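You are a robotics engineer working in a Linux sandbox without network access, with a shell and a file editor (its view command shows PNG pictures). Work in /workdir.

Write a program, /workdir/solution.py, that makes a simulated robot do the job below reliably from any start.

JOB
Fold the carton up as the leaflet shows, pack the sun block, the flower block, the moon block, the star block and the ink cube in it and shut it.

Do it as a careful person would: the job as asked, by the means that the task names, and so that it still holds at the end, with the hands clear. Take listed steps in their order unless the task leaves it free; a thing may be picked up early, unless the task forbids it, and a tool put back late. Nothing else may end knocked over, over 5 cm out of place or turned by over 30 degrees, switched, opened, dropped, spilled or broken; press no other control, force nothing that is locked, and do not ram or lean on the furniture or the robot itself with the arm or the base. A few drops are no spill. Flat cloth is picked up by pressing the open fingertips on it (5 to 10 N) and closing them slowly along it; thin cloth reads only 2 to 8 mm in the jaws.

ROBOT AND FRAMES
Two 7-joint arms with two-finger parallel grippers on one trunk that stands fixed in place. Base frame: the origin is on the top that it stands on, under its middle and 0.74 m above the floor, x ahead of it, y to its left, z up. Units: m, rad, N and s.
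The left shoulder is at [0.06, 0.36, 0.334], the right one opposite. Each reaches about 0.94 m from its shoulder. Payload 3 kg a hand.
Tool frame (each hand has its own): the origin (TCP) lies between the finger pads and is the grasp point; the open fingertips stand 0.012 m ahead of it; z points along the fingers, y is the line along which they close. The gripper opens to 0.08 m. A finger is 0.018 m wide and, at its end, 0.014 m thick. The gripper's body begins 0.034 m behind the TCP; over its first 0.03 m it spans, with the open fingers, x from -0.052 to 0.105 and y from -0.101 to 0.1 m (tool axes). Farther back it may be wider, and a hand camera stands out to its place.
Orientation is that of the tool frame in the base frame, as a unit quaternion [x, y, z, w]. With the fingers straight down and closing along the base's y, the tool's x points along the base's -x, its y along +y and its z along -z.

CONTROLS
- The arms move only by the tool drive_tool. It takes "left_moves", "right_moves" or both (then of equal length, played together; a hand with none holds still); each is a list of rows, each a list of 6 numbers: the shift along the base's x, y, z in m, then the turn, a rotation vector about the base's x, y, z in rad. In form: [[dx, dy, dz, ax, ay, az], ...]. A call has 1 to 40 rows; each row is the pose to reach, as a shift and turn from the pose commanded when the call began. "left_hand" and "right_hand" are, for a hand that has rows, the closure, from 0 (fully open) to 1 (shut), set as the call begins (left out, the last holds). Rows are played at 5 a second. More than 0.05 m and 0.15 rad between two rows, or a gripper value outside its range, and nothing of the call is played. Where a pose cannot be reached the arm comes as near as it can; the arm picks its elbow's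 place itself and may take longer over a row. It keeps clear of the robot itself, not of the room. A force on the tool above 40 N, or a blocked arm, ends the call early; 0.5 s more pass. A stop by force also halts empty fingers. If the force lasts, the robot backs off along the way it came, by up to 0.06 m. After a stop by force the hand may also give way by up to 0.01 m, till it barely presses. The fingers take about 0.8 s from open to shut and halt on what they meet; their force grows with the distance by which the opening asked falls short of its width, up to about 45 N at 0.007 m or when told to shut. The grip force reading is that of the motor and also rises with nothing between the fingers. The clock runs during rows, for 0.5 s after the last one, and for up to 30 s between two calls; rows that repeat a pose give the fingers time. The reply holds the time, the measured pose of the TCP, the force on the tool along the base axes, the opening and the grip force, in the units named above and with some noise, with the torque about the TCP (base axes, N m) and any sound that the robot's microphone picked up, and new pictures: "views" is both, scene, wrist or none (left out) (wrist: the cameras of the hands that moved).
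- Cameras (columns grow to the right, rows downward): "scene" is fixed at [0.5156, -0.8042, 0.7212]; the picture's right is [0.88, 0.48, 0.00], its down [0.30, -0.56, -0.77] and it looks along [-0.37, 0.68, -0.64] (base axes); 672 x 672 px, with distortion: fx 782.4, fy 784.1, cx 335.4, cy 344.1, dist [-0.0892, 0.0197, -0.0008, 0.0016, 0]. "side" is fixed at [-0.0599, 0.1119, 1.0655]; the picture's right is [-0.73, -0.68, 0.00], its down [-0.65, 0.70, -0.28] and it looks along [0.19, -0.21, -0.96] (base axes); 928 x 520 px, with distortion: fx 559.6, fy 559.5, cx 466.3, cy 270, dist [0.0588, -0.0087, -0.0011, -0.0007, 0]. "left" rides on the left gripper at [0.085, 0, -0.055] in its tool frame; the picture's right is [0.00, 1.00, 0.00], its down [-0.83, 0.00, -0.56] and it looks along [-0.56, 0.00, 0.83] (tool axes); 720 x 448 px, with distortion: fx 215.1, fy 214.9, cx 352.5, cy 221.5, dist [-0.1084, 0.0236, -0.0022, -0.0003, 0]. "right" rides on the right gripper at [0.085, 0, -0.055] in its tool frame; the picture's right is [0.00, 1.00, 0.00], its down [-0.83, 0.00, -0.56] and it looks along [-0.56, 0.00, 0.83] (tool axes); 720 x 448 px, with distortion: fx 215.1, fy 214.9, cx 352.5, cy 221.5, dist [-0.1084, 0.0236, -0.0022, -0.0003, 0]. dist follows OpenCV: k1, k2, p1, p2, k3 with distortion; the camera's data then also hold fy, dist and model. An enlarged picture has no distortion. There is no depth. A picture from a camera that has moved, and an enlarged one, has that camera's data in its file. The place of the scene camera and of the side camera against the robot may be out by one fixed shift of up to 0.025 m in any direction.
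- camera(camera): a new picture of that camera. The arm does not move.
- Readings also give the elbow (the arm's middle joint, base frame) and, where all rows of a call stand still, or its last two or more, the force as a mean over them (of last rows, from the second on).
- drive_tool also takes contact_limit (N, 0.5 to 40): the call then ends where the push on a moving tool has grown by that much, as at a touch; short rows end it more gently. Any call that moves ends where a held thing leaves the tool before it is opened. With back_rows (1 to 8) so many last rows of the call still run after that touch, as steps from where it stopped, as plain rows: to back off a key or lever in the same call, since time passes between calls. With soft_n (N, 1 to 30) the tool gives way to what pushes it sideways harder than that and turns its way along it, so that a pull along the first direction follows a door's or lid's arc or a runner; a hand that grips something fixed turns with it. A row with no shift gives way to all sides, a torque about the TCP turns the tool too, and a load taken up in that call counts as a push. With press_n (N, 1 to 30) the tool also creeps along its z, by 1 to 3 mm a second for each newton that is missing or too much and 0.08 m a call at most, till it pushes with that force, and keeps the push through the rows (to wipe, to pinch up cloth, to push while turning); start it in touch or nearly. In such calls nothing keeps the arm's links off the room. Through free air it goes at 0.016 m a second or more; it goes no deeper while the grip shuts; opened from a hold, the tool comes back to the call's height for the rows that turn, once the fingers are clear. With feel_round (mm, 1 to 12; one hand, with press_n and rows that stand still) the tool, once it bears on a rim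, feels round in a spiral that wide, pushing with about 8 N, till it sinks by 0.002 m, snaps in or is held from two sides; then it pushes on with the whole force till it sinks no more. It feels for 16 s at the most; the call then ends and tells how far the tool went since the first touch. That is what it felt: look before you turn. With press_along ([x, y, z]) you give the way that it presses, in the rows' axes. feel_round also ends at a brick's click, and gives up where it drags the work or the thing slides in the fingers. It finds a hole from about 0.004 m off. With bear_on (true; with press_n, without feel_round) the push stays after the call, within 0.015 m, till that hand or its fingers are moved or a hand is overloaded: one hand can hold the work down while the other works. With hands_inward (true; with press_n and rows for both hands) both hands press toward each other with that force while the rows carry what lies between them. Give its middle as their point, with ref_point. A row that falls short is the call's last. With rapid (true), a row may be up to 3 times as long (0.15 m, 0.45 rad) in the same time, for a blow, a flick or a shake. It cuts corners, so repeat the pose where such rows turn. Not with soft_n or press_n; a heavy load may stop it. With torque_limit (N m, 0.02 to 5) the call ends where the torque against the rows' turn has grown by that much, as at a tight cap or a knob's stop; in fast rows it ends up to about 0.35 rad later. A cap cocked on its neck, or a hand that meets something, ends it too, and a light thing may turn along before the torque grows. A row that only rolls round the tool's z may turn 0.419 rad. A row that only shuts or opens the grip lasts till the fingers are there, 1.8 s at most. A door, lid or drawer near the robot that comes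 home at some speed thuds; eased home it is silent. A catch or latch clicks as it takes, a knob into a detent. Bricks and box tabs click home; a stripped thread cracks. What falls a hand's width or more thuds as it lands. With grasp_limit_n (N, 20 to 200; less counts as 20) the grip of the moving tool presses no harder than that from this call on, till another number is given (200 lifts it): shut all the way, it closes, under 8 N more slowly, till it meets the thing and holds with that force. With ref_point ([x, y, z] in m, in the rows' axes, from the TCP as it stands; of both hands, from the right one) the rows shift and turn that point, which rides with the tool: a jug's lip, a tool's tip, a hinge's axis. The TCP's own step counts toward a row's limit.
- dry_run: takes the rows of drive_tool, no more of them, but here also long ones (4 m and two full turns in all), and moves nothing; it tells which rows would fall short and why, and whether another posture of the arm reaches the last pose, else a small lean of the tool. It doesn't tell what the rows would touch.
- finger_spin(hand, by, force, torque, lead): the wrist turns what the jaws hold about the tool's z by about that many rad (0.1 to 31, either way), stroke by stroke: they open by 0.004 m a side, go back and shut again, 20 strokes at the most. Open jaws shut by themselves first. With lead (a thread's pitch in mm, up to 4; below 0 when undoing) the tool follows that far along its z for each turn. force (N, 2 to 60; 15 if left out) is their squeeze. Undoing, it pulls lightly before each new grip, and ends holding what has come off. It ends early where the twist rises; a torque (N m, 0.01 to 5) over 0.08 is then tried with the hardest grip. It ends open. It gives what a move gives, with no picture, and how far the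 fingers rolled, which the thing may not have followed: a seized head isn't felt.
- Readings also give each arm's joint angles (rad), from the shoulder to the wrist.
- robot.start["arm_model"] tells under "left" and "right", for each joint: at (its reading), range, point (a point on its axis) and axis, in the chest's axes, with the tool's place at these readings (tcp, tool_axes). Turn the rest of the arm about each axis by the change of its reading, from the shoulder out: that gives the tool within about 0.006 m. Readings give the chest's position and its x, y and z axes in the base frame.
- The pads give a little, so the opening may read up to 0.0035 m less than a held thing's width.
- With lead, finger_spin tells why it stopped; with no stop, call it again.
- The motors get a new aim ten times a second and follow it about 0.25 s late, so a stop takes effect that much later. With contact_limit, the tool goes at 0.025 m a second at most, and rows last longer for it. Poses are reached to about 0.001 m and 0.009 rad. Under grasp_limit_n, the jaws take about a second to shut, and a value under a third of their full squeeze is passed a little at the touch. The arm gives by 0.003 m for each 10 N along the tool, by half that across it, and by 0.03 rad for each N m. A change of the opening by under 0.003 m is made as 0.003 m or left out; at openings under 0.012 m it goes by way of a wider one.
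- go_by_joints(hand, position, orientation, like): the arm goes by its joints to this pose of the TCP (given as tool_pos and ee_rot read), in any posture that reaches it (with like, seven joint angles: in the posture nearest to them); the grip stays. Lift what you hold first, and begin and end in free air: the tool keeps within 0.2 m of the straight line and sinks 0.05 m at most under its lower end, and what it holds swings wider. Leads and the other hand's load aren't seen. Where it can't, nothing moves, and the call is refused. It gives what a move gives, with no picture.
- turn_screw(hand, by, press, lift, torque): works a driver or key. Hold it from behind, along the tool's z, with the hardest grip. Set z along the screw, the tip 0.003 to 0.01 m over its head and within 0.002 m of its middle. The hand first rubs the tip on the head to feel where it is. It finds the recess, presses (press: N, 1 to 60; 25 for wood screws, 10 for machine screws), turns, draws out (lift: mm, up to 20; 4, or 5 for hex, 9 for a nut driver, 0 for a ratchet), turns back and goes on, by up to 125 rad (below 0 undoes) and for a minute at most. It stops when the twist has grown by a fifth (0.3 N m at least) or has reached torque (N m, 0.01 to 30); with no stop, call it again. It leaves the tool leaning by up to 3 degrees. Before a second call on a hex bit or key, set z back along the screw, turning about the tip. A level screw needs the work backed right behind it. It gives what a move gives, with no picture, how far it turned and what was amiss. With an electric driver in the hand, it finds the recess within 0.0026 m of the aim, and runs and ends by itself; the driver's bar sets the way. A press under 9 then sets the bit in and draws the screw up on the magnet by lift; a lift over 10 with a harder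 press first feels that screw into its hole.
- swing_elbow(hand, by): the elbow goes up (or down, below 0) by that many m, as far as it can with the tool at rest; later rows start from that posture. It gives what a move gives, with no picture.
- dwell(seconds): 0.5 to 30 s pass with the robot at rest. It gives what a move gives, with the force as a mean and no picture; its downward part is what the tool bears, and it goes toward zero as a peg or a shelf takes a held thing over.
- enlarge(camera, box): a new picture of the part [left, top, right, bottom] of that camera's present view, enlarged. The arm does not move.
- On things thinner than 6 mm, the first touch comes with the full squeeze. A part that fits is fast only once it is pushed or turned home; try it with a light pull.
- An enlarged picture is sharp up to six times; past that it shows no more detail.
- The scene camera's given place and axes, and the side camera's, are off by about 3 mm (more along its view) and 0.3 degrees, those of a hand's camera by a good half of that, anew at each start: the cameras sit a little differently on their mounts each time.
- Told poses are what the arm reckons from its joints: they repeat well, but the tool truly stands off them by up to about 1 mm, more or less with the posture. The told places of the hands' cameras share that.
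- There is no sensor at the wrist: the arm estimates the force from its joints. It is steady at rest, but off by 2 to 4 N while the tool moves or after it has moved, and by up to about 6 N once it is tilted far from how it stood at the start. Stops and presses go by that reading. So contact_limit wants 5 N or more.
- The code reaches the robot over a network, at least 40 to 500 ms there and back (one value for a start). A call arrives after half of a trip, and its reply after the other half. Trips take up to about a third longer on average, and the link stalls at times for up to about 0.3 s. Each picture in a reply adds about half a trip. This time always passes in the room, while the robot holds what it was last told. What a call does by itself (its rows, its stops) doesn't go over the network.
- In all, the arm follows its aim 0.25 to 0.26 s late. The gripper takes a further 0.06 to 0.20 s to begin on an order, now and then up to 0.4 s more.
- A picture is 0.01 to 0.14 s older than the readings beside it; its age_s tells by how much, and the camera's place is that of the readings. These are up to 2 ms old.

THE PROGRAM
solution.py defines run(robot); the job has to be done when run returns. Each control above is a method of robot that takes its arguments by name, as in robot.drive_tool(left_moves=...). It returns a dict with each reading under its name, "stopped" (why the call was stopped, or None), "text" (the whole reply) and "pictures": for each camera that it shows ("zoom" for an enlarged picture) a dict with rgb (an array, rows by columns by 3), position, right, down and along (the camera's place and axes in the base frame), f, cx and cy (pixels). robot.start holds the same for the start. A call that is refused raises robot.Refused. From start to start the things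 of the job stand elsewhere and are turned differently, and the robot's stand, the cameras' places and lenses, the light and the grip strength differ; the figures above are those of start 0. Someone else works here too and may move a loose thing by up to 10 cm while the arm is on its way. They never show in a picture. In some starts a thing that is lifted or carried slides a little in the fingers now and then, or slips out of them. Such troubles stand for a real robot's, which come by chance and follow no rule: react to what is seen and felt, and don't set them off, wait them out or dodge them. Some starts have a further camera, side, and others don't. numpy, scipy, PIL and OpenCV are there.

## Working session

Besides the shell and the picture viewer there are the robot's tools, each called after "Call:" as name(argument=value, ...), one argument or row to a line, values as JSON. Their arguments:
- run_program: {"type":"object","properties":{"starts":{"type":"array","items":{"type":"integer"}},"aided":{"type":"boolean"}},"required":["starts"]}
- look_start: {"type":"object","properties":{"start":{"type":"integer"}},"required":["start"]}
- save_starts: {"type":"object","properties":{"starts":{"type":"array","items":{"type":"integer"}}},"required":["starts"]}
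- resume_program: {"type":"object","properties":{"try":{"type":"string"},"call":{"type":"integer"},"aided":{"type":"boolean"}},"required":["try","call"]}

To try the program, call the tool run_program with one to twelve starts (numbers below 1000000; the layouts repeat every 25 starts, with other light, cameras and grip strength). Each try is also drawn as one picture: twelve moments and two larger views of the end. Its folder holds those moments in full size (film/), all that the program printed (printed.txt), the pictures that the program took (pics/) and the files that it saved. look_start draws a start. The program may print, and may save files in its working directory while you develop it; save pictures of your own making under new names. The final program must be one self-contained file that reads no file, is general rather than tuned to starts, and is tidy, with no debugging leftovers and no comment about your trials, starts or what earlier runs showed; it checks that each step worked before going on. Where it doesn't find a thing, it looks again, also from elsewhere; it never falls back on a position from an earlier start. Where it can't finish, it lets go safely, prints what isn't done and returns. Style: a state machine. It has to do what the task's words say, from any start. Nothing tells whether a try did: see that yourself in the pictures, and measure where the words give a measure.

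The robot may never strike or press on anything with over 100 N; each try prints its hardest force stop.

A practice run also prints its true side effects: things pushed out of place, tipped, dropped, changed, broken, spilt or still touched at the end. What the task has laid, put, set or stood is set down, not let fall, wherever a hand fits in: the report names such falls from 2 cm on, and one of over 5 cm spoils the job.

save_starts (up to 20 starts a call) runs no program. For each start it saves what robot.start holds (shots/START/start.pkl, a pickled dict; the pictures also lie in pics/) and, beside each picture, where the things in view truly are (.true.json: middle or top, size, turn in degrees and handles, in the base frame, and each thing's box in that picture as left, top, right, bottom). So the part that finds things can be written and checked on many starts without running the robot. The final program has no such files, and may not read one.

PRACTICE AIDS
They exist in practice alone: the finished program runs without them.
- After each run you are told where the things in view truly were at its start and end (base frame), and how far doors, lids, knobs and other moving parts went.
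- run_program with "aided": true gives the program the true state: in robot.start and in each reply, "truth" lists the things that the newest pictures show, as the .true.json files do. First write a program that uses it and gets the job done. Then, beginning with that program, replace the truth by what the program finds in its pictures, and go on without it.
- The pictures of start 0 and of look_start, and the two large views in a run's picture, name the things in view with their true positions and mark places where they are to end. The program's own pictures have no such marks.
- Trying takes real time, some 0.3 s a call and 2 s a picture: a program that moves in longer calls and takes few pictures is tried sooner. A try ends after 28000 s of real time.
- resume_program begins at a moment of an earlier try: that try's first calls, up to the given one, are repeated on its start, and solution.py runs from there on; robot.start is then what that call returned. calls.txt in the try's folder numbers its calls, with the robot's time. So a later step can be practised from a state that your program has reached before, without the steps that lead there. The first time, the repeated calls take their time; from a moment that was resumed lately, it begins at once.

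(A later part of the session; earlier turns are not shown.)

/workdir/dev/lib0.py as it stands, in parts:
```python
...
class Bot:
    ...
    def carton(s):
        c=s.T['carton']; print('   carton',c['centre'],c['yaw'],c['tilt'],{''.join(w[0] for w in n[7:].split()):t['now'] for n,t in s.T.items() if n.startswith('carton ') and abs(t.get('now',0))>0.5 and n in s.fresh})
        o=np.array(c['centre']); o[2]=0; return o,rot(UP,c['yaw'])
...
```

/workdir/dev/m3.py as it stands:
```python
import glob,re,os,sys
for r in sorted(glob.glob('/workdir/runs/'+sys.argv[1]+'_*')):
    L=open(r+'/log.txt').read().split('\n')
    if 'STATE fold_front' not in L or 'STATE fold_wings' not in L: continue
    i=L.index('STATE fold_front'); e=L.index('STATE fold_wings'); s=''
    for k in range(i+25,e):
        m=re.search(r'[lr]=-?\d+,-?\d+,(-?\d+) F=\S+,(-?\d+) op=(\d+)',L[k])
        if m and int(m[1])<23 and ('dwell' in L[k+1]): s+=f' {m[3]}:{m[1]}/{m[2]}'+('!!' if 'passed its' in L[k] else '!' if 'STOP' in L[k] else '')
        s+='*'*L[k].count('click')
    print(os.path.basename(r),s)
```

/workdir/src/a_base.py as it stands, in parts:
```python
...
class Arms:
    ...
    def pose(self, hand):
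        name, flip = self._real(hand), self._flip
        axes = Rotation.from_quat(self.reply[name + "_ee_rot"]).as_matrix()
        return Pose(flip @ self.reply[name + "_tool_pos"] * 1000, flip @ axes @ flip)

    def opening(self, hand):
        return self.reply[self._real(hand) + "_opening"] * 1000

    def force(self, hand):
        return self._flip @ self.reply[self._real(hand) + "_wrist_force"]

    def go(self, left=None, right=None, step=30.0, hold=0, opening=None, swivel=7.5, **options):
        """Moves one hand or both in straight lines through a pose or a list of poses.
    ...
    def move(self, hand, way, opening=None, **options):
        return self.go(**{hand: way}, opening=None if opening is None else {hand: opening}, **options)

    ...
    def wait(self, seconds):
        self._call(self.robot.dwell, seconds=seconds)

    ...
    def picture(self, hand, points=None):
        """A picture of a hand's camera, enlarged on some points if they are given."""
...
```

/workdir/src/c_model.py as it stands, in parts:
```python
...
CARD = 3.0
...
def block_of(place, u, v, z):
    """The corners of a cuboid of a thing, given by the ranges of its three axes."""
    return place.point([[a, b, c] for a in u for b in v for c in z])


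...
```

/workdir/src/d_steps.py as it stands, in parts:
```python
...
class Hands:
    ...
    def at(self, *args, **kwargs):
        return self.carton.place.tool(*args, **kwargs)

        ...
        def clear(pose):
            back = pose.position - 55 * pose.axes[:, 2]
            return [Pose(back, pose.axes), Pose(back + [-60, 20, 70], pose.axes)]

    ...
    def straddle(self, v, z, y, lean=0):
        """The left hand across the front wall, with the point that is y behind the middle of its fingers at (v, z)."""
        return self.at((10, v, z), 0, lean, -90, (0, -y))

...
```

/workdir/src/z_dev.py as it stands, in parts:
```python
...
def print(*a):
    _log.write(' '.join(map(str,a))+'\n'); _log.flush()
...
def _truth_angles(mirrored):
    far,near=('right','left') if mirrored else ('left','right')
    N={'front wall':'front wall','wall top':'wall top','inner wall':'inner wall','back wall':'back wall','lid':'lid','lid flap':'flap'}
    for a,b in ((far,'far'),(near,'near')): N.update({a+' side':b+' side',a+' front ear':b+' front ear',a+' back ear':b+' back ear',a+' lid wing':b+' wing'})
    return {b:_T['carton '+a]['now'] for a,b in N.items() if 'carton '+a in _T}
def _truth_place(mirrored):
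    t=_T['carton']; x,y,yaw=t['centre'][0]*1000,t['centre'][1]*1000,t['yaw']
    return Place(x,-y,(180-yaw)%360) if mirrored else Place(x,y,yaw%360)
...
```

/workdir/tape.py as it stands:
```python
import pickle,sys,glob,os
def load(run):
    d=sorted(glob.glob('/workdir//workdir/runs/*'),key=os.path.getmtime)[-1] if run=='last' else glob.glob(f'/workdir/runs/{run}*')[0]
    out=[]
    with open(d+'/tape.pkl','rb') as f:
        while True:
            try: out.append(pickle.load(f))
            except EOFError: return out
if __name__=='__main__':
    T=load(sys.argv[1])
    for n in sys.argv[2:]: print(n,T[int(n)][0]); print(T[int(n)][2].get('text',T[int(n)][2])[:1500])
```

```bash
cd /workdir; ls runs/108_start501; python3 dev/m3.py 106; python3 dev/m3.py 107;  cat src/z_dev.py | sed -n 1,103p
```

```text
calls.txt
film
film.png
log.txt
pics
printed.txt
solution.py
tape.pkl
106_start205  14:18/19** 22:17/19
106_start218  14:18/22** 22:17/20
106_start302  13:19/27 9:18/22** 22:17/19
106_start311  14:18/20** 22:17/21
106_start312  14:18/20** 22:17/21
106_start313  14:18/20** 22:18/19
106_start314  14:18/18** 22:17/16
106_start315  14:18/19** 22:18/17
106_start316  14:20/23 9:19/20** 22:18/18
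106_start317  14:18/19** 22:18/19
106_start401  15:20/26 9:20/2! 13:20/23 23:18/21 13:20/22 9:19/23 14:18/20** 22:18/20
106_start424  13:18/21** 22:17/19
107_start319  14:18/20** 22:17/20
107_start320  14:18/17** 22:17/17
107_start321  14:20/25 9:19/22** 22:18/18
107_start322  14:20/26 9:19/21** 22:18/19
107_start323  14:18/16** 22:17/15
107_start325  14:18/20** 22:17/20
107_start327  14:18/18** 22:17/17
107_start328  14:18/19** 22:17/17
107_start329  13:18/21** 22:17/17
107_start332  13:18/19** 22:18/17
107_start426  14:18/20** 22:18/18
107_start449  14:20/28 9:19/25** 22:18/22

# ---- practice only ----
import pickle as _pk, traceback as _tb, builtins as _bi
np.set_printoptions(precision=1,suppress=True,linewidth=200)
_log=open('log.txt','w'); _T={}; _tape=None
def print(*a):
    _log.write(' '.join(map(str,a))+'\n'); _log.flush()
def _mir(eyes,x,y,yaw): return Place(x,-y,-yaw) if eyes.arms.mirrored else Place(x,y,yaw)
def _truth(eyes,name):
    t=_T.get(name)
    if not t: return None
    x,y,yaw=t['centre'][0]*1000,t['centre'][1]*1000,t['yaw']
    if 'leaflet' in name: yaw=wrapped(yaw+90,180); x,y=x-96*cos(yaw),y-96*sin(yaw)
    if 'tray' in name: yaw=wrapped(yaw,180)
    return _mir(eyes,x,y,yaw)
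def _truth_blocks(eyes): return [_truth(eyes,n) for n in _T if n.endswith(' block') or n=='ink cube']
def _truth_angles(mirrored):
    far,near=('right','left') if mirrored else ('left','right')
    N={'front wall':'front wall','wall top':'wall top','inner wall':'inner wall','back wall':'back wall','lid':'lid','lid flap':'flap'}
    for a,b in ((far,'far'),(near,'near')): N.update({a+' side':b+' side',a+' front ear':b+' front ear',a+' back ear':b+' back ear',a+' lid wing':b+' wing'})
    return {b:_T['carton '+a]['now'] for a,b in N.items() if 'carton '+a in _T}
def _truth_place(mirrored):
    t=_T['carton']; x,y,yaw=t['centre'][0]*1000,t['centre'][1]*1000,t['yaw']
    return Place(x,-y,(180-yaw)%360) if mirrored else Place(x,y,yaw%360)
def _short(A): return ' '.join(f"{''.join(w[0] for w in n.split())}={a:.0f}" for n,a in A.items() if abs(a)>2)
def _watch(cls,name,show):
    f=getattr(cls,name)
    def g(self,*a,**k):
        r=f(self,*a,**k)
        try: show(self,r,*a)
        except Exception as e: print('  show failed',repr(e))
        return r
    setattr(cls,name,g)
def _err(eyes,p,name,period=360):
    t=_truth(eyes,name)
    if p is None or t is None: return f'{np.array(p) if p else p}'
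    e=np.array(p)-t; e[2]=wrapped(e[2],period); return f'{np.array(p)} err {e}'
def _show_carton(eyes,r,*a):
    c=eyes.carton; s=f'  see {np.array(c.place)} q={_Q[0]:.2f} {_short(c.angle)}'
    if 'carton' in _T:
        A=_truth_angles(eyes.arms.mirrored); e=np.array(c.place)-_truth_place(eyes.arms.mirrored); e[2]=wrapped(e[2])
        s+=f' | err {e} '+' '.join(f"{''.join(w[0] for w in n.split())}:{a:.0f}" for n,a in A.items() if abs(a-c.angle[n])>4.5)
    print(s)
_Q=[0]
_watch(Carton,'find',lambda c,r,*a:_Q.__setitem__(0,r))
_watch(Eyes,'survey',_show_carton)
_watch(Eyes,'_fit',_show_carton)
_watch(Eyes,'leaflet',lambda e,r:print('  leaflet',_err(e,r,'box folding leaflet')))
_watch(Eyes,'tray',lambda e,r:print('  tray',_err(e,r[0],'order tray'),len(r[1])))
_watch(Eyes,'block',lambda e,r,n,*a:print('  ',n,_err(e,r,n,90)))
_watch(Eyes,'packed',lambda e,r,*a:print('  packed',*(f'{n[:4]}{np.array(p).round()}' for n,p in r.items())))
def _peek(arms,cam='left',only=None):
    arms.robot.camera(camera=cam); A=_truth_angles(arms.mirrored)
    print('  peek',np.array(_truth_place(arms.mirrored)),round(_T['carton']['centre'][2]*1000),_short({n:a for n,a in A.items() if not only or any(w in n for w in only)}))
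def _announce(name):
    f=getattr(Job,name)
    def g(self): print('STATE',name); return f(self)
    setattr(Job,name,g)
for _n in STATES: _announce(_n)
_inner=run
class _Tape:
    def __init__(s,robot):
        s._r=robot; s._n=0; s.Refused=robot.Refused; s._old=[]; s._f=open('tape.pkl','wb')
        if _RESUME:
            with open(_RESUME[0],'rb') as f: s._old=[_pk.load(f) for _ in range(_RESUME[1]+1)]
            s.start=s._unpack(s._old[0][2]); _pk.dump(s._old[0],s._f)
        else:
            s.start=robot.start; _pk.dump(('start',{},s._pack(robot.start)),s._f)
        s._note('start',{},s.start)
    def _pack(s,o):
        o=dict(o)
        if o.get('pictures'): o['pictures']={k:{**c,'rgb':cv2.imencode('.png',c['rgb'])[1].tobytes()} for k,c in o['pictures'].items()}
        return o
    def _unpack(s,o):
        o=dict(o)
        if o.get('pictures'): o['pictures']={k:{**c,'rgb':cv2.imdecode(np.frombuffer(c['rgb'],'u1'),1)} for k,c in o['pictures'].items()}
        return o
    def _note(s,name,kw,o):
        for t in o.get('truth') or []: _T[t['name']]=t
        hs=[h for h in HANDS if h+'_moves' in kw or kw.get('hand')==h]; f=lambda a,k=1:','.join(f'{x*k:.0f}' for x in a)
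        ex=[l for l in o.get('text','').split('\n') if 'heard' in l or 'out of reach' in l]
        print(f"#{s._n} {name[:5]}",*(f"{h[0]}={f(o[h+'_tool_pos'],1000)} F={f(o[h+'_wrist_force'])} op={o[h+'_opening']*1000:.0f}" for h in hs),*(['STOP',o['stopped'][:120]] if o.get('stopped') else []),*ex)
        return o
    def __getattr__(s,name):
        def call(**kw):
            s._n+=1
            if s._n<len(s._old):
                e=s._old[s._n]; _pk.dump(e,s._f); s._f.flush()
                if e[0]!=name: print('REPLAY MISMATCH',s._n,e[0],name); raise SystemExit
                for k in ('left_moves','right_moves'):
                    if (k in kw)!=(k in e[1]) or k in kw and np.abs(np.array(kw[k][-1])-e[1][k][-1]).max()>3e-4: print('REPLAY DIFFERS',s._n,k)
                if s._n==len(s._old)-1: print('=== live from here')
                if 'refused' in e[2]: raise s.Refused(e[2]['refused'])
                return s._note(name,kw,s._unpack(e[2]))
            try: o=getattr(s._r,name)(**kw)
            except s.Refused as x:
                print(f'#{s._n} REFUSED',x); _pk.dump((name,kw,{'refused':str(x)}),s._f); s._f.flush(); raise
            _pk.dump((name,kw,s._pack(o)),s._f); s._f.flush(); return s._note(name,kw,o)
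        return call
def run(robot):
    try: _inner(_Tape(robot))
    except SystemExit: pass
    except Exception: print(_tb.format_exc())
```

```bash
cd /workdir; cat > dev/wt.py <<'E'
import sys,glob,os
sys.path.insert(0,'/workdir')
from tape import load
for pat in sys.argv[1:]:
  for r in sorted(glob.glob('/workdir/runs/'+pat+'*')):
    try: T=load(os.path.basename(r))
    except Exception as e: continue
    last={}
    for n,(a,kw,o) in enumerate(T):
        for t in o.get('truth') or []:
            if t['name'] in('carton wall top','carton inner wall','carton front wall'): last[t['name'][7:]]=round(t['now'],1)
    print(os.path.basename(r),last)
E
python3 dev/wt.py 106 107_start4; ./lg 108_start501 >/dev/null; sed -n '/#186 /,/#222 /p' runs/108_start501/log.txt | cut -c1-110
```

```text
106_start205 {'front wall': 89.4, 'wall top': 91.7, 'inner wall': 87.5}
106_start218 {'inner wall': 87.9, 'wall top': 91.2, 'front wall': 89.4}
106_start302 {'inner wall': 89.3, 'wall top': 89.8, 'front wall': 89.4}
106_start311 {'inner wall': 88.1, 'wall top': 91.0, 'front wall': 89.4}
106_start312 {'inner wall': 89.5, 'wall top': 89.7, 'front wall': 89.4}
106_start313 {'inner wall': 89.3, 'wall top': 89.9, 'front wall': 89.4}
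106_start314 {'wall top': 89.7, 'inner wall': 89.4, 'front wall': 89.4}
106_start315 {'front wall': 89.4, 'wall top': 90.0, 'inner wall': 89.2}
106_start316 {'wall top': 89.6, 'inner wall': 89.6, 'front wall': 89.4}
106_start317 {'inner wall': 89.7, 'wall top': 89.5, 'front wall': 89.4}
106_start401 {'inner wall': 96.9, 'wall top': 82.1, 'front wall': 89.5}
106_start424 {'inner wall': 88.6, 'wall top': 90.6, 'front wall': 89.4}
107_start426 {'inner wall': 89.6, 'wall top': 89.6, 'front wall': 89.4}
107_start449 {'inner wall': 88.8, 'wall top': 90.4, 'front wall': 89.4}
#186 drive r=252,47,24 F=-2,0,1 op=13
#187 drive r=252,47,20 F=-5,-6,26 op=14
#188 dwell
#189 drive r=252,47,24 F=-2,-0,-1 op=13 STOP stopped in row 6 (right hand): the held thing left the tool; the 
#190 drive r=252,47,24 F=-2,-0,-1 op=13
#191 drive r=252,46,24 F=-2,-0,-1 op=9
#192 drive r=252,46,20 F=-4,-8,24 op=9
#193 dwell
#194 drive r=252,45,24 F=0,-1,-2 op=9
#195 drive r=252,47,24 F=-0,-1,-2 op=13
#196 drive r=252,48,19 F=-5,-5,24 op=13
#197 dwell
#198 drive r=252,47,24 F=-0,0,-1 op=13
#199 drive r=252,52,24 F=-2,-1,0 op=22
#200 drive r=253,53,18 F=-3,-6,21 op=22
#201 dwell
#202 drive r=252,52,24 F=-2,-0,-1 op=22
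#203 drive r=252,55,24 F=-2,0,0 op=28
#204 drive r=252,45,24 F=-0,-0,-1 op=9
#205 drive r=252,47,24 F=-0,-1,-1 op=13
#206 drive r=252,47,19 F=-5,-7,22 op=14
#207 dwell
#208 drive r=252,47,24 F=-1,-1,-1 op=13
#209 drive r=252,46,24 F=-1,-1,-0 op=9
#210 drive r=252,46,19 F=-4,-4,21 op=9
#211 dwell
#212 drive r=252,45,24 F=-1,-1,-2 op=9
#213 drive r=252,47,24 F=-0,-1,-1 op=13
#214 drive r=253,49,18 F=-2,-2,20 op=13 heard: click, click
#215 dwell
#216 drive r=252,47,24 F=-1,-0,-2 op=13
#217 drive r=252,52,24 F=-0,-1,-2 op=22
#218 drive r=253,52,18 F=-2,-6,17 op=22
#219 dwell
#220 drive r=252,52,24 F=-1,-0,-2 op=22
#221 drive r=252,46,27 F=-0,1,-1 op=50
#222 drive r=252,46,93 F=0,-2,-1 op=50
```

```bash
cd /workdir; cat mx mk my; cat dev/x1.py; sed -n '/#158 /,/#187 /p' runs/108_start501/log.txt | cut -c1-130; sed -n '/STATE fold_front/,+32p' runs/107_start426/log.txt | cut -c1-130 | head -34
```

```text
#!/bin/bash
# mx RUN CALL FILE : practice build that replays a tape and then runs experiment(job) of FILE
cd /workdir; ./mk $1 $2 >/dev/null
cat $3 >> solution.py
cat >> solution.py <<'F'
class _Live(BaseException): pass
def _inner(robot):
    job=Job(robot); call=Arms._call
    def guard(self,control,**k):
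        if robot._n>=len(robot._old)-1 and Arms._call is guard: Arms._call=call; raise _Live
        return call(self,control,**k)
    Arms._call=guard
    try:
        state='survey'
        while state:
            try: state=getattr(job,state)()
            except Trouble: job.arms.back_off()
    except _Live: experiment(job)
F
python3 -m py_compile solution.py && echo ok
#!/bin/bash
# mk [run call] : practice build
cd /workdir
if [ -n "$1" ]; then R="('$(ls -d /workdir/runs/$1*)/tape.pkl',$2)"; else R=None; fi
(cat src/a_base.py src/b_view.py src/c_model.py src/c2_eyes.py src/d_steps.py src/e_job.py; echo "_RESUME=$R"; cat src/z_dev.py) > solution.py
python3 -m py_compile solution.py && echo ok $R
#!/bin/bash
# my FILE : practice build that runs experiment(job) of FILE from the start
cd /workdir; ./mk >/dev/null
cat $1 >> solution.py
cat >> solution.py <<'F'
def _until(job,state,stop):
    while state!=stop:
        print('STATE',state)
        try: state=getattr(job,state)()
        except Trouble as t: print('TROUBLE',t); job.arms.back_off()
def _inner(robot): experiment(Job(robot))
F
python3 -m py_compile solution.py && echo ok
def pk(arms,t=''):
    for n in ('wall top','inner wall','front wall'): _T['carton '+n]['now']=np.nan
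    for c in ('scene','right','left'):
        arms.robot.camera(camera=c); A=_truth_angles(arms.mirrored)
        if np.isfinite(A['wall top']+A['inner wall']+A['front wall']): break
    print('  PK',t,*(f'{A[k]:.0f}' for k in ('front wall','wall top','inner wall','near side','far side')),'F',arms.force('left'),'op',round(arms.opening('left')),'z',round(arms.pose('left').position[2],1),arms.clicks)
def experiment(job):
    arms,self=job.arms,job.hands
    arms.mirror(); job.carton.place=FRONT_PLACE
    def f(z,lean=0,gap=22):
        p=self.straddle(-74.4,z,-gap/2); c=self.carton.place.point((0,-74.4,z+14)); R=turn(self.carton.place.axes[:,0],lean)
        return Pose(c+R@(p.position-c),R@p.axes)
    pk(arms,'start'); print(f(0,-5).axes[:,2]@self.carton.place.axes)
    arms.go(left=f(1),step=1.5,hold=2); pk(arms,1)
    for lean in (-2,-4,-6):
        arms.go(left=f(0,lean),step=1,swivel=1,hold=2); pk(arms,lean)
    arms.go(left=f(-3,-6),step=1,swivel=1,hold=2); pk(arms,'-3')
    arms.go(left=f(-3,0),step=1,swivel=1,hold=2); pk(arms,'back')
    arms.move('left',f(-3,0),28,hold=3); pk(arms,'28')
    arms.go(left=f(-4.5,0),step=1,swivel=1,hold=2); pk(arms,'more')
#158 enlar
  see [279.  -11.  180.1] q=0.51 ns=81 nfe=90 nbe=91 fs=78 ffe=84 fbe=84
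STATE fold_front
#159 enlar
  see [279. -11. 180.] q=0.50 ns=81 nfe=90 nbe=91 fs=78 ffe=84 fbe=84
#160 go_by r=380,-300,330 F=-1,0,-2 op=56
#161 go_by l=368,60,140 F=1,-1,2 op=0
#162 drive l=368,60,82 F=0,-0,0 op=30
#163 drive l=368,61,44 F=2,-1,1 op=30
#164 drive l=361,60,44 F=1,-2,0 op=2
#165 drive l=343,164,58 F=1,-1,-0 op=2
#166 go_by r=317,-83,140 F=0,-1,0 op=56
#167 drive r=316,-83,16 F=-1,0,0 op=0
#168 drive r=317,-70,16 F=-1,-9,0 op=0
#169 drive l=345,168,43 F=2,7,5 op=2 r=318,-65,32 F=-0,-8,1 op=0
#170 drive r=317,31,106 F=-0,-3,0 op=0
#171 drive r=306,72,64 F=-2,-2,8 op=0
#172 dwell
#173 drive r=317,-37,81 F=-1,0,0 op=0
#174 drive l=344,165,44 F=-0,-0,2 op=2 r=316,-54,110 F=1,1,-1 op=0
#175 go_by r=252,-47,123 F=-0,0,-1 op=0
#176 drive r=252,-48,95 F=-0,-0,-1 op=46
#177 drive r=252,37,67 F=-0,-1,3 op=46
#178 drive r=252,61,40 F=0,1,3 op=46
#179 drive l=344,165,44 F=0,-1,0 op=32
#180 drive l=387,208,103 F=1,0,1 op=32
#181 drive r=252,58,39 F=2,-0,1 op=34
#182 drive r=252,55,35 F=-0,1,3 op=28
#183 drive r=252,51,31 F=-0,-2,3 op=20
#184 drive r=252,54,24 F=-2,-1,0 op=27
#185 drive r=252,45,25 F=-2,-1,-1 op=9
#186 drive r=252,47,24 F=-2,0,1 op=13
#187 drive r=252,47,20 F=-5,-6,26 op=14
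STATE fold_front
#167 enlar
  see [280.2 -12.2 180.7] q=0.48 ns=81 nfe=88 nbe=91 fs=77 ffe=83 fbe=84 | err [ 1.2 -2.2 -0.3] 
#168 go_by r=380,-300,330 F=-1,2,0 op=56
#169 go_by l=370,60,140 F=2,1,-2 op=0
#170 drive l=371,61,81 F=1,-0,-2 op=30
#171 drive l=370,61,44 F=-0,1,-1 op=30
#172 drive l=363,61,44 F=1,0,-1 op=3
#173 drive l=344,165,58 F=3,0,-2 op=3
#174 go_by r=317,-84,140 F=-0,0,2 op=56
#175 drive r=317,-84,16 F=-2,1,3 op=0
#176 drive r=317,-70,16 F=-2,-9,1 op=0
#177 drive l=345,168,44 F=2,12,4 op=3 r=317,-65,32 F=-2,-8,1 op=0
#178 drive r=318,31,105 F=-2,-1,3 op=0
#179 drive r=306,71,65 F=-4,-1,12 op=0
#180 dwell
#181 drive r=317,-37,80 F=-1,1,2 op=0
#182 drive l=344,165,44 F=1,1,-2 op=3 r=317,-55,110 F=-0,2,0 op=0
#183 go_by r=252,-47,123 F=-2,-0,0 op=0
#184 drive r=252,-48,94 F=-0,3,1 op=46
#185 drive r=252,36,67 F=-2,1,3 op=46
#186 drive r=252,61,39 F=0,1,5 op=46
#187 drive l=344,165,45 F=1,1,-4 op=32
#188 drive l=387,209,103 F=0,-0,-2 op=32
#189 drive r=252,58,38 F=-1,2,2 op=35
#190 drive r=252,55,36 F=-2,2,2 op=28 STOP stopped in row 3 (right hand): the held thing left the tool; the commanded pose is now 
#191 drive r=252,55,35 F=-3,3,3 op=28
#192 drive r=252,53,34 F=-1,3,10 op=20
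#193 drive r=252,54,26 F=-1,-1,6 op=26
#194 drive r=252,45,26 F=-0,0,4 op=9
#195 drive r=252,47,24 F=-2,-0,1 op=13
#196 drive r=253,48,18 F=-2,-4,20 op=14 heard: click, click
#197 dwell
STATE fold_front
```

```bash
cd /workdir; cat > dev/x5.py <<'E'
def pk(arms,t=''):
    for n in ('wall top','inner wall','front wall'):
        if 'carton '+n in _T: _T['carton '+n]['now']=np.nan
    for c in ('scene','left','right'):
        arms.robot.camera(camera=c); A=_truth_angles(arms.mirrored)
        if np.isfinite(A.get('wall top',np.nan)+A.get('inner wall',np.nan)+A.get('front wall',np.nan)): break
    print('  PK',t,*(f'{A.get(k,np.nan):.1f}' for k in ('front wall','wall top','inner wall','near side','far side','near front ear','far front ear')),'F',arms.force('left'),'op',round(arms.opening('left')),'z',round(arms.pose('left').position[2],1),arms.clicks, np.array(_truth_place(arms.mirrored)))
def experiment(job):
    arms,self=job.arms,job.hands
    arms.held.clear()
    def fingers(gap, z, roll=0): return self.straddle(-74.4, z, -max(gap, 3 * CARD) / 2, -roll)
    arms.aim['left']=fingers(0,12)
    def press(gap, z, roll=0):
        arms.move("left", fingers(gap, 11), gap, hold=4); pk(arms,f'open {gap}')
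        arms.go(left=fingers(gap, z, roll), step=1.2, hold=2, contact_limit=30); pk(arms,f'press {gap}')
        arms.wait(3)
        arms.go(left=fingers(gap, 11), step=3, hold=1)
    pk(arms,'start')
    for k in range(3):
        for gap in (13,7,13):
            if arms.clicks<2: press(gap,-2)
        press(22,-1,5)
        if arms.clicks>=2: break
        arms.move("left", fingers(28, 11), 28, step=5, hold=2)
        arms.move("left", fingers(0, 12), 0, hold=5); pk(arms,'squeeze')
    pk(arms,'up')
    press(22,-4,5); press(30,-2,10); press(13,-4,0)
    arms.move("left", self.straddle(-69, 14, 0), 50, hold=3)
    arms.go(left=self.straddle(-69, 80, 0)); pk(arms,'end')
    arms.go(left=self.at((10,-10,70),90,30,90)); arms.picture('left',block_of(self.carton.place,(-85,85),(-80,-60),(0,55)))
E
./mx 108_start501 185 dev/x5.py
```

```text
ok
```

Call:
resume_program(
  try="108_start501",
  call=185,
  aided=true,
)

```text
start 501: the program ran to its end; ended at 641 s after 112 calls; force stops 0; side effects: order tray was pushed out of place; picture: runs/109_start501/film.png
truly, at the start (base frame, m): carton middle [0.144, 0.151, 0.002], turned -4.0 degrees; sun block middle [0.251, -0.142, 0.014], turned 88.0 degrees; carton inside top [0.144, 0.153, 0.003], turned -4.0 degrees; flower block middle [0.19, -0.14, 0.014], turned 88.0 degrees; moon block middle [0.068, -0.134, 0.014], turned 88.0 degrees; star block middle [0.007, -0.132, 0.014], turned 88.0 degrees; ink cube middle [0.129, -0.137, 0.014], turned 88.0 degrees; desk fan speed dial middle [0.65, -0.705, 0.107], turned to 0.0 degrees (shut 0.0, open 120.0); desk fan middle [0.65, -0.775, 0.26], turned 180.0 degrees
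truly, at the end (base frame, m): carton middle [0.259, 0.122, 0.002], turned 0.0 degrees; sun block middle [0.315, -0.212, 0.014], turned 90.0 degrees; carton inside top [0.259, 0.123, 0.003], turned 0.0 degrees; flower block middle [0.254, -0.212, 0.014], turned 90.0 degrees; moon block middle [0.132, -0.212, 0.014], turned 90.0 degrees; star block middle [0.071, -0.212, 0.014], turned 90.0 degrees; ink cube middle [0.193, -0.211, 0.014], turned 90.0 degrees; carton inner wall middle [0.259, 0.044, 0.054], turned to 67.7 degrees (shut 90.0, open 0.0); carton wall top middle [0.259, 0.021, 0.044], turned to 42.9 degrees (shut 90.0, open 0.0); carton left front ear middle [0.202, 0.052, 0.03], turned to 86.8 degrees (shut 90.0, open 0.0); carton front wall middle [0.259, 0.035, 0.021], turned to 52.7 degrees (shut 90.0, open 0.0); carton right front ear middle [0.315, 0.05, 0.03], turned to 82.6 degrees (shut 90.0, open 0.0); carton right back ear middle [0.317, 0.193, 0.03], turned to 83.4 degrees (shut 90.0, open 0.0); carton left side middle [0.174, 0.122, 0.026], turned to 80.7 degrees (shut 90.0, open 0.0); carton right side middle [0.344, 0.122, 0.026], turned to 82.1 degrees (shut 90.0, open 0.0); carton left back ear middle [0.201, 0.19, 0.03], turned to 89.0 degrees (shut 90.0, open 0.0)
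truly, parts that move: desk fan speed dial turns from 0 (shut) to 120 (open) degrees: 0 at the start, 0 to 0 on the way, 0 at the end; carton right front ear turns from 90 (shut) to 0 (open) degrees: -0 at the start, -1.9 to 140.9 on the way, 82.6 at the end; carton inner wall turns from 90 (shut) to 0 (open) degrees: 0 at the start, 0 to 121.5 on the way, 67.7 at the end; carton wall top turns from 90 (shut) to 0 (open) degrees: -0 at the start, -0.3 to 77.8 on the way, 42.9 at the end; carton front wall turns from 90 (shut) to 0 (open) degrees: -0 at the start, -0 to 90.6 on the way, 52.7 at the end; carton right side turns from 90 (shut) to 0 (open) degrees: -0 at the start, -0 to 135.9 on the way, 82.1 at the end; carton right lid wing turns from 90 (shut) to 0 (open) degrees: 0 at the start, 0 to 0 on the way, -0 at the end; carton lid flap turns from 90 (shut) to 0 (open) degrees: 0 at the start, 0 to 0 on the way, 0 at the end
```

```bash
cd /workdir; sed -n '/=== live/,$p' runs/109_start501/log.txt | grep "PK\|click\|Trace\|Error" | cut -c1-170
```

```text
  PK start 90.5 59.1 120.3 87.9 87.9 90.0 90.0 F [-1.7  0.7 -1. ] op 9 z 25.0 0 [ 263. -114.  180.]
  PK open 13 90.3 53.8 119.6 87.7 87.7 89.8 89.8 F [-1.   0.9 -0.3] op 13 z 23.9 0 [ 263. -114.  180.]
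  PK press 13 90.0 66.7 106.9 88.2 88.2 89.6 89.6 F [-5.4  7.2 26.2] op 14 z 19.5 0 [ 263. -114.  180.]
  PK open 7 90.2 66.1 113.8 88.2 88.2 89.7 89.7 F [-0.6  0.2 -0.6] op 9 z 23.8 0 [ 262. -114.  180.]
  PK press 7 90.2 66.1 113.8 88.2 88.2 89.8 89.8 F [-4.9  8.  23.8] op 9 z 19.7 0 [ 262. -115.  180.]
  PK open 13 89.8 62.8 111.4 88.0 88.0 89.6 89.6 F [-1.5  0.9 -1.1] op 13 z 23.7 0 [ 262. -114.  180.]
  PK press 13 90.4 69.4 107.6 88.3 88.3 90.0 89.9 F [-3.6  2.3 21.8] op 13 z 19.1 0 [ 263. -117.  180.]
  PK open 22 89.0 57.1 106.4 87.6 87.6 89.5 89.5 F [-0.6  1.4 -0.6] op 21 z 23.8 0 [ 262. -115.  180.]
  PK press 22 90.5 74.7 91.2 88.3 88.3 91.7 91.6 F [-3.5  6.6 21.2] op 22 z 18.4 0 [ 263. -116.  180.]
  PK squeeze 90.3 64.0 115.7 88.1 88.1 89.8 89.8 F [-0.7  0.  -0.2] op 9 z 24.7 0 [ 261. -114.  180.]
  PK open 13 89.8 63.0 111.1 87.9 87.9 89.8 89.8 F [-0.8  1.   1.1] op 13 z 24.5 0 [ 262. -114.  180.]
  PK press 13 89.5 70.4 104.0 88.3 88.3 89.6 89.6 F [-2.5  6.4 23.8] op 14 z 19.1 0 [ 262. -115.  180.]
  PK open 7 89.9 71.4 108.7 88.4 88.4 89.6 89.6 F [-1.4  0.2 -0.9] op 9 z 24.0 0 [ 261. -115.  180.]
  PK press 7 90.0 71.3 108.8 88.4 88.4 89.6 89.6 F [-3.1  5.8 21.8] op 9 z 19.3 0 [ 262. -115.  180.]
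  PK open 13 89.6 67.2 107.2 88.2 88.2 89.6 89.6 F [-0.4  0.2 -0.8] op 13 z 24.4 0 [ 261. -114.  180.]
  PK press 13 90.5 69.2 108.5 88.3 88.3 90.7 90.4 F [-3.4  2.2 17.5] op 14 z 19.1 0 [ 263. -116.  181.]
  PK open 22 88.8 61.9 101.8 87.9 87.9 89.5 89.5 F [-0.5  1.3 -1.5] op 22 z 24.2 0 [ 262. -114.  180.]
  PK press 22 90.5 77.5 88.4 88.4 88.5 91.8 91.7 F [-1.8  7.8 18.4] op 22 z 17.9 0 [ 262. -116.  180.]
  PK squeeze 90.2 65.3 114.5 88.1 88.1 89.8 89.7 F [-1.1  0.2 -0.8] op 9 z 24.4 0 [ 261. -114.  180.]
  PK open 13 89.7 64.1 109.9 87.9 88.0 89.8 89.8 F [-1.3  1.1 -1.4] op 13 z 24.4 0 [ 261. -114.  180.]
  PK press 13 89.5 70.5 104.0 88.3 88.3 89.6 89.6 F [-3.2  5.6 23. ] op 14 z 19.0 0 [ 262. -114.  180.]
  PK open 7 89.9 72.2 108.0 88.4 88.4 89.6 89.6 F [-0.1 -0.8 -1. ] op 9 z 23.8 0 [ 261. -114.  180.]
  PK press 7 90.0 71.9 108.2 88.4 88.4 89.6 89.6 F [-2.2  4.4 23.2] op 9 z 19.3 0 [ 261. -115.  180.]
  PK open 13 89.6 67.6 106.9 88.2 88.2 89.6 89.6 F [ 0.3  1.9 -0.1] op 13 z 23.8 0 [ 261. -114.  180.]
  PK press 13 90.5 69.3 108.0 88.3 88.3 90.5 90.4 F [ 0.4  5.3 23.3] op 13 z 19.0 0 [ 262. -117.  180.]
  PK open 22 88.8 61.7 102.0 87.8 87.8 89.5 89.5 F [-0.3  0.7 -0.3] op 22 z 23.6 0 [ 260. -115.  180.]
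  PK press 22 90.6 77.0 89.0 88.4 88.4 91.8 91.7 F [-3.6  8.  20. ] op 22 z 17.9 0 [ 261. -116.  180.]
  PK squeeze 90.2 65.2 114.6 88.1 88.1 89.8 89.8 F [-0.5 -0.5  0. ] op 9 z 24.8 0 [ 260. -114.  180.]
  PK up 90.2 65.2 114.6 88.1 88.1 89.8 89.8 F [-0.5 -0.5  0. ] op 9 z 24.8 0 [ 260. -114.  180.]
  PK open 22 88.8 61.3 101.8 87.9 87.9 89.5 89.5 F [-0.2  1.3 -1.4] op 22 z 23.8 0 [ 260. -115.  180.]
  PK press 22 88.7 71.9 94.5 88.0 88.0 89.5 89.5 F [-1.4  2.3  4.8] op 22 z 18.7 0 [ 261. -116.  180.]
  PK open 30 88.0 59.8 93.3 87.5 87.5 89.4 89.4 F [-1.2  0.8 -1.1] op 30 z 22.8 0 [ 260. -115.  180.]
  PK press 30 90.6 75.3 83.2 88.2 88.3 92.2 92.1 F [-2.1  6.4 26. ] op 29 z 17.3 0 [ 262. -120.  181.]
  PK open 13 89.9 64.9 111.1 88.1 88.1 89.8 89.8 F [-0.2  0.3 -0.7] op 12 z 22.9 0 [ 260. -115.  180.]
  PK press 13 89.6 69.8 106.5 88.3 88.3 89.6 89.6 F [-1.6  1.4  2.9] op 12 z 19.4 0 [ 260. -116.  180.]
  PK end 52.7 42.9 67.7 80.7 82.1 86.8 82.6 F [-1.  -0.3 -1.7] op 50 z 92.4 0 [ 259. -122.  180.]
Traceback (most recent call last):
Traceback (most recent call last):
```

```bash
cd /workdir; grep -c "PK\|peek" runs/09[5-9]*/log.txt runs/10[0-5]*/log.txt 2>/dev/null | grep -v ":0" | head -40; tail -8 runs/109_start501/log.txt
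```

```text
runs/095_start324/log.txt:4
runs/096_start324/log.txt:10
runs/097_start324/log.txt:6
runs/098_start324/log.txt:16
runs/099_start324/log.txt:7
runs/100_start324/log.txt:39
runs/101_start324/log.txt:9
runs/102_start257/log.txt:3
runs/103_start257/log.txt:2
runs/105_start302/log.txt:12
                  ~~~~~~~~~~^^^^^
  File "solution.py", line 1739, in experiment
    arms.go(left=self.at((10,-10,70),90,30,90)); arms.picture('left',block_of(self.carton.place,(-85,85),(-80,-60),(0,55)))
    ~~~~~~~^^^^^^^^^^^^^^^^^^^^^^^^^^^^^^^^^^^^
  File "solution.py", line 194, in go
    raise Trouble(stopped or "a pose was out of reach")
<run_path>.Trouble: a pose was out of reach
```

```bash
cd /workdir; for r in 096 098 100 101; do echo == $r; grep "PK\|peek" runs/${r}_start324/log.txt | cut -c1-110 | head -40; done; grep -n "CARD\|FRONT_HINGE\|FRONT_LENGTH\|inner wall\|wall top" src/c_model.py | head -30
```

```text
== 096
  PK 22 89 51 111 87 87 F [-0.7  2.2 -0.5] op 22 z 24.4 0
  PK 1 90 57 106 87 87 F [-0.3  5.9 18.3] op 22 z 21.1 0
  PK -3 88 80 83 88 88 F [-2.4  4.5 23.4] op 24 z 18.7 0
  PK -6 89 88 74 89 89 F [-2.5  7.  28.6] op 24 z 17.8 0
  PK wait 89 89 74 89 89 F [-0.8  5.1 28. ] op 24 z 17.8 0
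  PK up 89 70 95 88 88 F [-0.9  1.9 -2.1] op 20 z 24.4 0
  PK shut 90 73 107 88 88 F [-1.1  1.4 -0.2] op 9 z 25.1 0
  PK 13 90 70 105 88 88 F [-1.4  1.9  0. ] op 13 z 25.2 0
  PK press 90 70 106 88 88 F [-2.7  6.8 15.7] op 13 z 20.1 0
  PK open 90 70 106 88 88 F [-0.4  2.4 -2.1] op 50 z 26.9 0
== 098
  PK -6 89 88 75 89 89 F [-3.7  8.  30.4] op 24 z 17.8 0
  PK ease 89 88 75 89 89 F [0.4 1.6 5.7] op 24 z 18.0 0
  PK shut 89 85 79 89 89 F [-2.4 -2.   4.4] op 22 z 18.1 0
  PK 13 89 80 87 89 89 F [ 0.   0.5 -0.7] op 20 z 18.6 0
  PK press 89 79 88 89 89 F [ 0.1  0.7 10.1] op 20 z 18.7 0
  PK -6 89 81 85 89 89 F [-2.   2.6  2. ] op 21 z 18.8 0
  PK ease 89 81 85 89 89 F [-1.2  2.1  8.4] op 21 z 18.8 0
  PK shut 89 78 91 89 89 F [-0.4 -1.7  8.1] op 18 z 19.2 0
  PK 13 90 70 108 88 88 F [-1.9  0.3  9.1] op 13 z 19.9 0
  PK press 90 70 108 88 88 F [-3.7  1.8 17.5] op 13 z 19.8 0
  PK -6 90 70 108 88 88 F [-2.4  0.   1.8] op 22 z 19.9 0
  PK ease 90 70 107 88 88 F [-0.5  1.9 10.4] op 22 z 19.7 0
  PK shut 90 74 106 88 89 F [-1.1  1.2  9. ] op 9 z 19.6 0
  PK 13 90 74 104 88 88 F [-0.6  2.1  0.6] op 13 z 19.7 0
  PK press 90 81 98 89 89 F [-0.8  1.1 15.5] op 13 z 18.6 2
  PK open 90 82 98 89 89 F [-1.8  2.2 -1.5] op 50 z 26.4 2
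== 100
  PK sprung 52 32 65 80 81 F [-0.4  1.5 -1.3] op 50 z 92.7 0
  PK  52 32 65 80 81 F [ 0.2  2.1 -1.2] op 50 z 93.6 0
  PK  52 32 65 80 81 F [-0.1 -0.2 -1.9] op 50 z 140.0 0
  PK  52 32 65 80 81 F [ 0.   1.4 -0.4] op 50 z 330.2 0
  PK  52 nan 65 80 81 F [ 0.1  1.5 -0.3] op 50 z 330.2 0
  PK  52 nan 65 80 90 F [ 0.1  1.3 -0.3] op 50 z 330.2 0
  PK  52 nan 65 80 91 F [ 0.2  1.4 -0.4] op 50 z 330.2 0
  PK  52 32 65 80 91 F [-0.7  1.2  0.9] op 46 z 94.6 0
  PK  58 32 66 80 91 F [0.2 2.9 0.1] op 46 z 65.7 0
  PK  88 36 90 83 90 F [-1.3  0.9  2.4] op 46 z 39.7 0
  PK  88 36 89 84 84 F [-1.1  0.8  1.7] op 46 z 39.5 0
  PK  88 36 88 84 84 F [-1.4  1.1  1.9] op 46 z 39.5 0
  PK  89 32 104 84 84 F [-0.8  1.5  0.3] op 38 z 38.2 0
  PK  89 38 109 86 86 F [-1.9  2.1 -0.9] op 29 z 34.7 0
  PK  89 47 112 87 87 F [0.5 0.2 5.2] op 22 z 32.5 0
  PK  89 47 107 86 86 F [-0.9  1.5  1.4] op 28 z 24.8 0
  PK  90 49 115 87 87 F [-0.5  0.4 -0.4] op 20 z 23.7 0
  PK  89 64 99 88 88 F [-2.4  2.1  4.5] op 22 z 20.6 0
  PK  89 62 101 88 88 F [-0.5  2.2 -1.4] op 23 z 22.5 0
  PK  90 63 117 88 88 F [-0.3  1.1 -1.2] op 9 z 22.5 0
  PK  90 70 110 88 88 F [-0.9  1.9  1. ] op 9 z 19.6 0
  PK  90 70 110 88 88 F [-1.6  1.6 -2.3] op 9 z 24.4 0
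  PK  90 64 110 88 88 F [-1.1  2.7 -0.5] op 13 z 24.1 0
  PK  90 70 105 88 88 F [-2.4  3.   3.8] op 13 z 20.0 0
  PK  90 68 106 88 88 F [ 1.6  0.8 -1.8] op 13 z 23.4 0
  PK  90 69 111 88 88 F [ 0.2  0.5 -1.3] op 9 z 23.1 0
  PK  90 69 111 88 88 F [-0.2  1.5  1. ] op 9 z 19.8 0
  PK  90 69 111 88 88 F [-1.6  1.8 -1.9] op 9 z 24.0 0
  PK  90 65 112 88 88 F [-1.1  2.8 -2.7] op 12 z 24.1 0
  PK  90 69 108 88 88 F [-1.4  2.   3.8] op 11 z 19.9 0
  PK  90 69 108 88 88 F [-1.1  2.5 -2. ] op 11 z 23.2 0
  PK  89 59 104 88 88 F [-0.9  1.6  1.1] op 22 z 23.8 0
  PK  89 86 77 89 89 F [-6.1  8.9 28.2] op 24 z 18.1 0
  PK  88 76 89 88 88 F [-0.7  1.8 -1.8] op 22 z 23.7 0
  PK  90 70 109 88 88 F [-1.   1.4 -1.4] op 10 z 24.1 0
  PK  90 80 100 89 89 F [-6.3 11.2 28.4] op 9 z 18.5 2
  PK  90 81 98 89 89 F [-0.8  1.5 -0.5] op 49 z 26.7 2
  PK  90 81 98 89 89 F [-0.6  1.4 -1.3] op 49 z 92.9 2
  PK end 90 81 98 89 89 F [-0.6  1.4 -1.3] op 49 z 92.9 2
== 101
  PK start 90 49 115 87 87 F [-0.4  0.7 -0.6] op 20 z 23.8 0
  PK 1 90 55 109 88 88 F [-3.3  6.9 18.1] op 21 z 21.1 0
  PK -2 90 62 102 88 88 F [-4.5  6.4 20.8] op 22 z 20.3 0
  PK -4 90 74 93 88 88 F [-3.7  5.1 19.2] op 21 z 19.2 0
  PK -6 90 75 92 88 88 F [-1.9  7.1 15. ] op 21 z 18.9 0
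  PK -3 90 76 92 88 88 F [-3.   9.4 23.8] op 21 z 18.8 0
  PK back 89 80 87 88 88 F [-2.   7.3 22.6] op 22 z 18.8 0
  PK 28 88 69 91 88 88 F [-1.9  1.   1. ] op 29 z 20.0 0
  PK more 89 91 67 89 89 F [-2.8  1.1 23.1] op 28 z 17.5 0
3:CARD = 3.0
4:SIDE_HINGE, FRONT_HINGE, BACK_HINGE, WING_HINGE = 81.8, 72.4, 71.5, 78.0
5:WALL, FRONT_LENGTH, LID, WING = 48.5, 103.6, 133.5, 40.0
17:RIM = {"front wall": 89, "wall top": 86, "inner wall": 94, "near side": 89, "far side": 89,
30:    found = {"base": across(None, -FRONT_HINGE, BACK_HINGE, SIDE_HINGE),
31:             "front wall": across("base", -FRONT_HINGE, -120.9, 83),
32:             "wall top": across("front wall", -120.9, -127.7, 78.5),
33:             "inner wall": across("wall top", -127.7, -FRONT_HINGE - FRONT_LENGTH, 77),
80:        frames = {None: (np.eye(3), UP * CARD / 2)}
108:        outset = -2.2 * crease - inner * CARD / 2 * np.tan(np.minimum(bend, 1.8) / 2)
109:        points += outset[:, None] * outward + (CARD / 2 * inner * (flutes < 0.4))[:, None] * faces
236:        rim = outline(BLOCK, depth, height + CARD / 2, (0, 1, 0), 2.5)
```

```bash
cd /workdir; python3 - <<'E'
s=open('dev/x5.py').read()
head=s[:s.index("    pk(arms,'start')")].replace('contact_limit=30','contact_limit=38')
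open('dev/x5h.py','w').write(head)
open('dev/x6.py','w').write(head+'''    def ramp(gap,zs,roll=0):
        arms.move("left", fingers(gap, 11), gap, hold=4)
        for z in zs:
            arms.go(left=fingers(gap, z, roll), step=1.2, hold=2, contact_limit=38); pk(arms,f'ramp {gap} {z}')
        arms.go(left=fingers(gap, 11), step=3, hold=1); pk(arms,'up')
    ramp(7,(-2,-3.5,-5))
    if arms.clicks<2: ramp(13,(-2,-3.5,-5))
    if arms.clicks<2: ramp(7,(-2,-3.5,-5))
    ramp(13,(-2,-5),5)
''')
E
./mx 108_start501 185 dev/x6.py
```

```text
ok
```

Call:
resume_program(
  try="108_start501",
  call=185,
  aided=true,
)

```text
start 501: the program ran to its end; ended at 497 s after 34 calls; force stops 0; side effects: order tray was pushed out of place; gift box front is still touched; gift box inner is still touched; picture: runs/110_start501/film.png
truly, at the start (base frame, m): carton middle [0.144, 0.151, 0.002], turned -4.0 degrees; sun block middle [0.251, -0.142, 0.014], turned 88.0 degrees; carton inside top [0.144, 0.153, 0.003], turned -4.0 degrees; flower block middle [0.19, -0.14, 0.014], turned 88.0 degrees; moon block middle [0.068, -0.134, 0.014], turned 88.0 degrees; star block middle [0.007, -0.132, 0.014], turned 88.0 degrees; ink cube middle [0.129, -0.137, 0.014], turned 88.0 degrees; desk fan speed dial middle [0.65, -0.705, 0.107], turned to 0.0 degrees (shut 0.0, open 120.0); desk fan middle [0.65, -0.775, 0.26], turned 180.0 degrees
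truly, at the end (base frame, m): carton middle [0.261, 0.114, 0.004], turned 0.0 degrees; sun block middle [0.315, -0.212, 0.014], turned 90.0 degrees; carton inside top [0.261, 0.116, 0.005], turned 0.0 degrees; flower block middle [0.254, -0.212, 0.014], turned 90.0 degrees; moon block middle [0.132, -0.212, 0.014], turned 90.0 degrees; star block middle [0.071, -0.212, 0.014], turned 90.0 degrees; ink cube middle [0.193, -0.211, 0.014], turned 90.0 degrees; carton front wall middle [0.261, 0.043, 0.03], turned to 89.9 degrees (shut 90.0, open 0.0); carton inner wall middle [0.261, 0.051, 0.033], turned to 110.7 degrees (shut 90.0, open 0.0); carton wall top middle [0.261, 0.047, 0.056], turned to 66.1 degrees (shut 90.0, open 0.0); carton left front ear middle [0.208, 0.047, 0.031], turned to 89.6 degrees (shut 90.0, open 0.0); carton left side middle [0.179, 0.115, 0.029], turned to 88.2 degrees (shut 90.0, open 0.0); carton right back ear middle [0.317, 0.186, 0.028], turned to 83.9 degrees (shut 90.0, open 0.0); carton right side middle [0.344, 0.115, 0.029], turned to 88.2 degrees (shut 90.0, open 0.0); carton right lid wing middle [0.358, 0.304, 0.002], turned to -0.0 degrees (shut 90.0, open 0.0); carton left back ear middle [0.207, 0.184, 0.028], turned to 89.6 degrees (shut 90.0, open 0.0)
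truly, parts that move: desk fan speed dial turns from 0 (shut) to 120 (open) degrees: 0 at the start, 0 to 0 on the way, 0 at the end; carton front wall turns from 90 (shut) to 0 (open) degrees: 90.6 at the start, 89.6 to 90.6 on the way, 89.9 at the end; carton inner wall turns from 90 (shut) to 0 (open) degrees: 121.5 at the start, 105.3 to 121.5 on the way, 110.7 at the end; carton wall top turns from 90 (shut) to 0 (open) degrees: 57.8 at the start, 57.8 to 70 on the way, 66.1 at the end; carton left front ear turns from 90 (shut) to 0 (open) degrees: 90 at the start, 89.6 to 90.1 on the way, 89.6 at the end; carton right front ear turns from 90 (shut) to 0 (open) degrees: 90 at the start, 90 to 90 on the way, 90 at the end; carton left side turns from 90 (shut) to 0 (open) degrees: 87.6 at the start, 87.6 to 88.3 on the way, 88.2 at the end; carton right back ear turns from 90 (shut) to 0 (open) degrees: 84.1 at the start, 83.9 to 84.1 on the way, 83.9 at the end
```

```bash
cd /workdir; sed -n '/=== live/,$p' $(ls -d runs/*start501|tail -1)/log.txt | grep "PK\|click\|Trace\|Error\|STOP" | cut -c1-130
```

```text
  PK ramp 7 -2 90.5 61.1 118.4 88.0 88.0 90.0 90.0 F [-4.9  4.9 25.1] op 9 z 20.0 0 [ 263. -115.  180.]
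  PK ramp 7 -3.5 90.4 62.8 116.8 88.1 88.1 89.9 90.0 F [-5.1  5.3 27.9] op 9 z 19.8 0 [ 263. -115.  180.]
  PK ramp 7 -5 90.2 65.8 114.0 88.2 88.2 89.7 90.0 F [-4.4  4.7 28.2] op 9 z 19.5 0 [ 263. -116.  180.]
  PK up 90.1 66.8 113.1 88.2 88.2 89.7 90.0 F [-1.   0.7 -0.9] op 9 z 24.1 0 [ 262. -114.  180.]
  PK ramp 13 -2 90.0 69.2 106.0 88.3 88.3 89.6 90.0 F [-4.5  7.4 21.8] op 13 z 19.3 0 [ 262. -115.  181.]
  PK ramp 13 -3.5 89.8 69.6 105.7 88.3 88.3 89.6 90.0 F [-4.8  5.5 24.3] op 13 z 19.3 0 [ 262. -115.  181.]
  PK ramp 13 -5 89.6 70.0 105.3 88.3 88.3 89.6 90.0 F [-4.8  7.2 29.6] op 13 z 19.2 0 [ 262. -115.  181.]
  PK up 89.7 67.5 108.7 88.2 88.2 89.6 90.0 F [-1.2  1.3 -0.9] op 12 z 23.6 0 [ 261. -114.  180.]
  PK ramp 7 -2 90.2 67.6 112.4 88.2 88.2 89.7 90.0 F [-4.4  7.7 24.6] op 9 z 19.7 0 [ 262. -114.  180.]
  PK ramp 7 -3.5 90.2 68.0 111.9 88.3 88.3 89.7 90.0 F [-5.2  9.1 30.4] op 9 z 19.5 0 [ 262. -115.  180.]
  PK ramp 7 -5 90.2 69.0 111.0 88.3 88.3 89.7 90.0 F [-4.9  6.3 31.9] op 9 z 19.4 0 [ 262. -115.  180.]
  PK up 90.0 69.3 110.7 88.3 88.3 89.6 90.0 F [-0.9  0.6 -1. ] op 9 z 23.5 0 [ 261. -114.  180.]
  PK ramp 13 -2 90.5 68.8 109.0 88.3 88.3 90.1 90.0 F [-3.1  9.6 24.9] op 12 z 19.3 0 [ 262. -116.  180.]
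  PK ramp 13 -5 90.5 68.8 109.0 88.3 88.3 90.1 90.0 F [-4.2 12.4 33.8] op 12 z 19.2 0 [ 262. -116.  180.]
  PK up 89.9 66.1 110.7 88.2 88.2 89.6 90.0 F [-1.3  0.3 -0.5] op 12 z 23.6 0 [ 261. -114.  180.]
```

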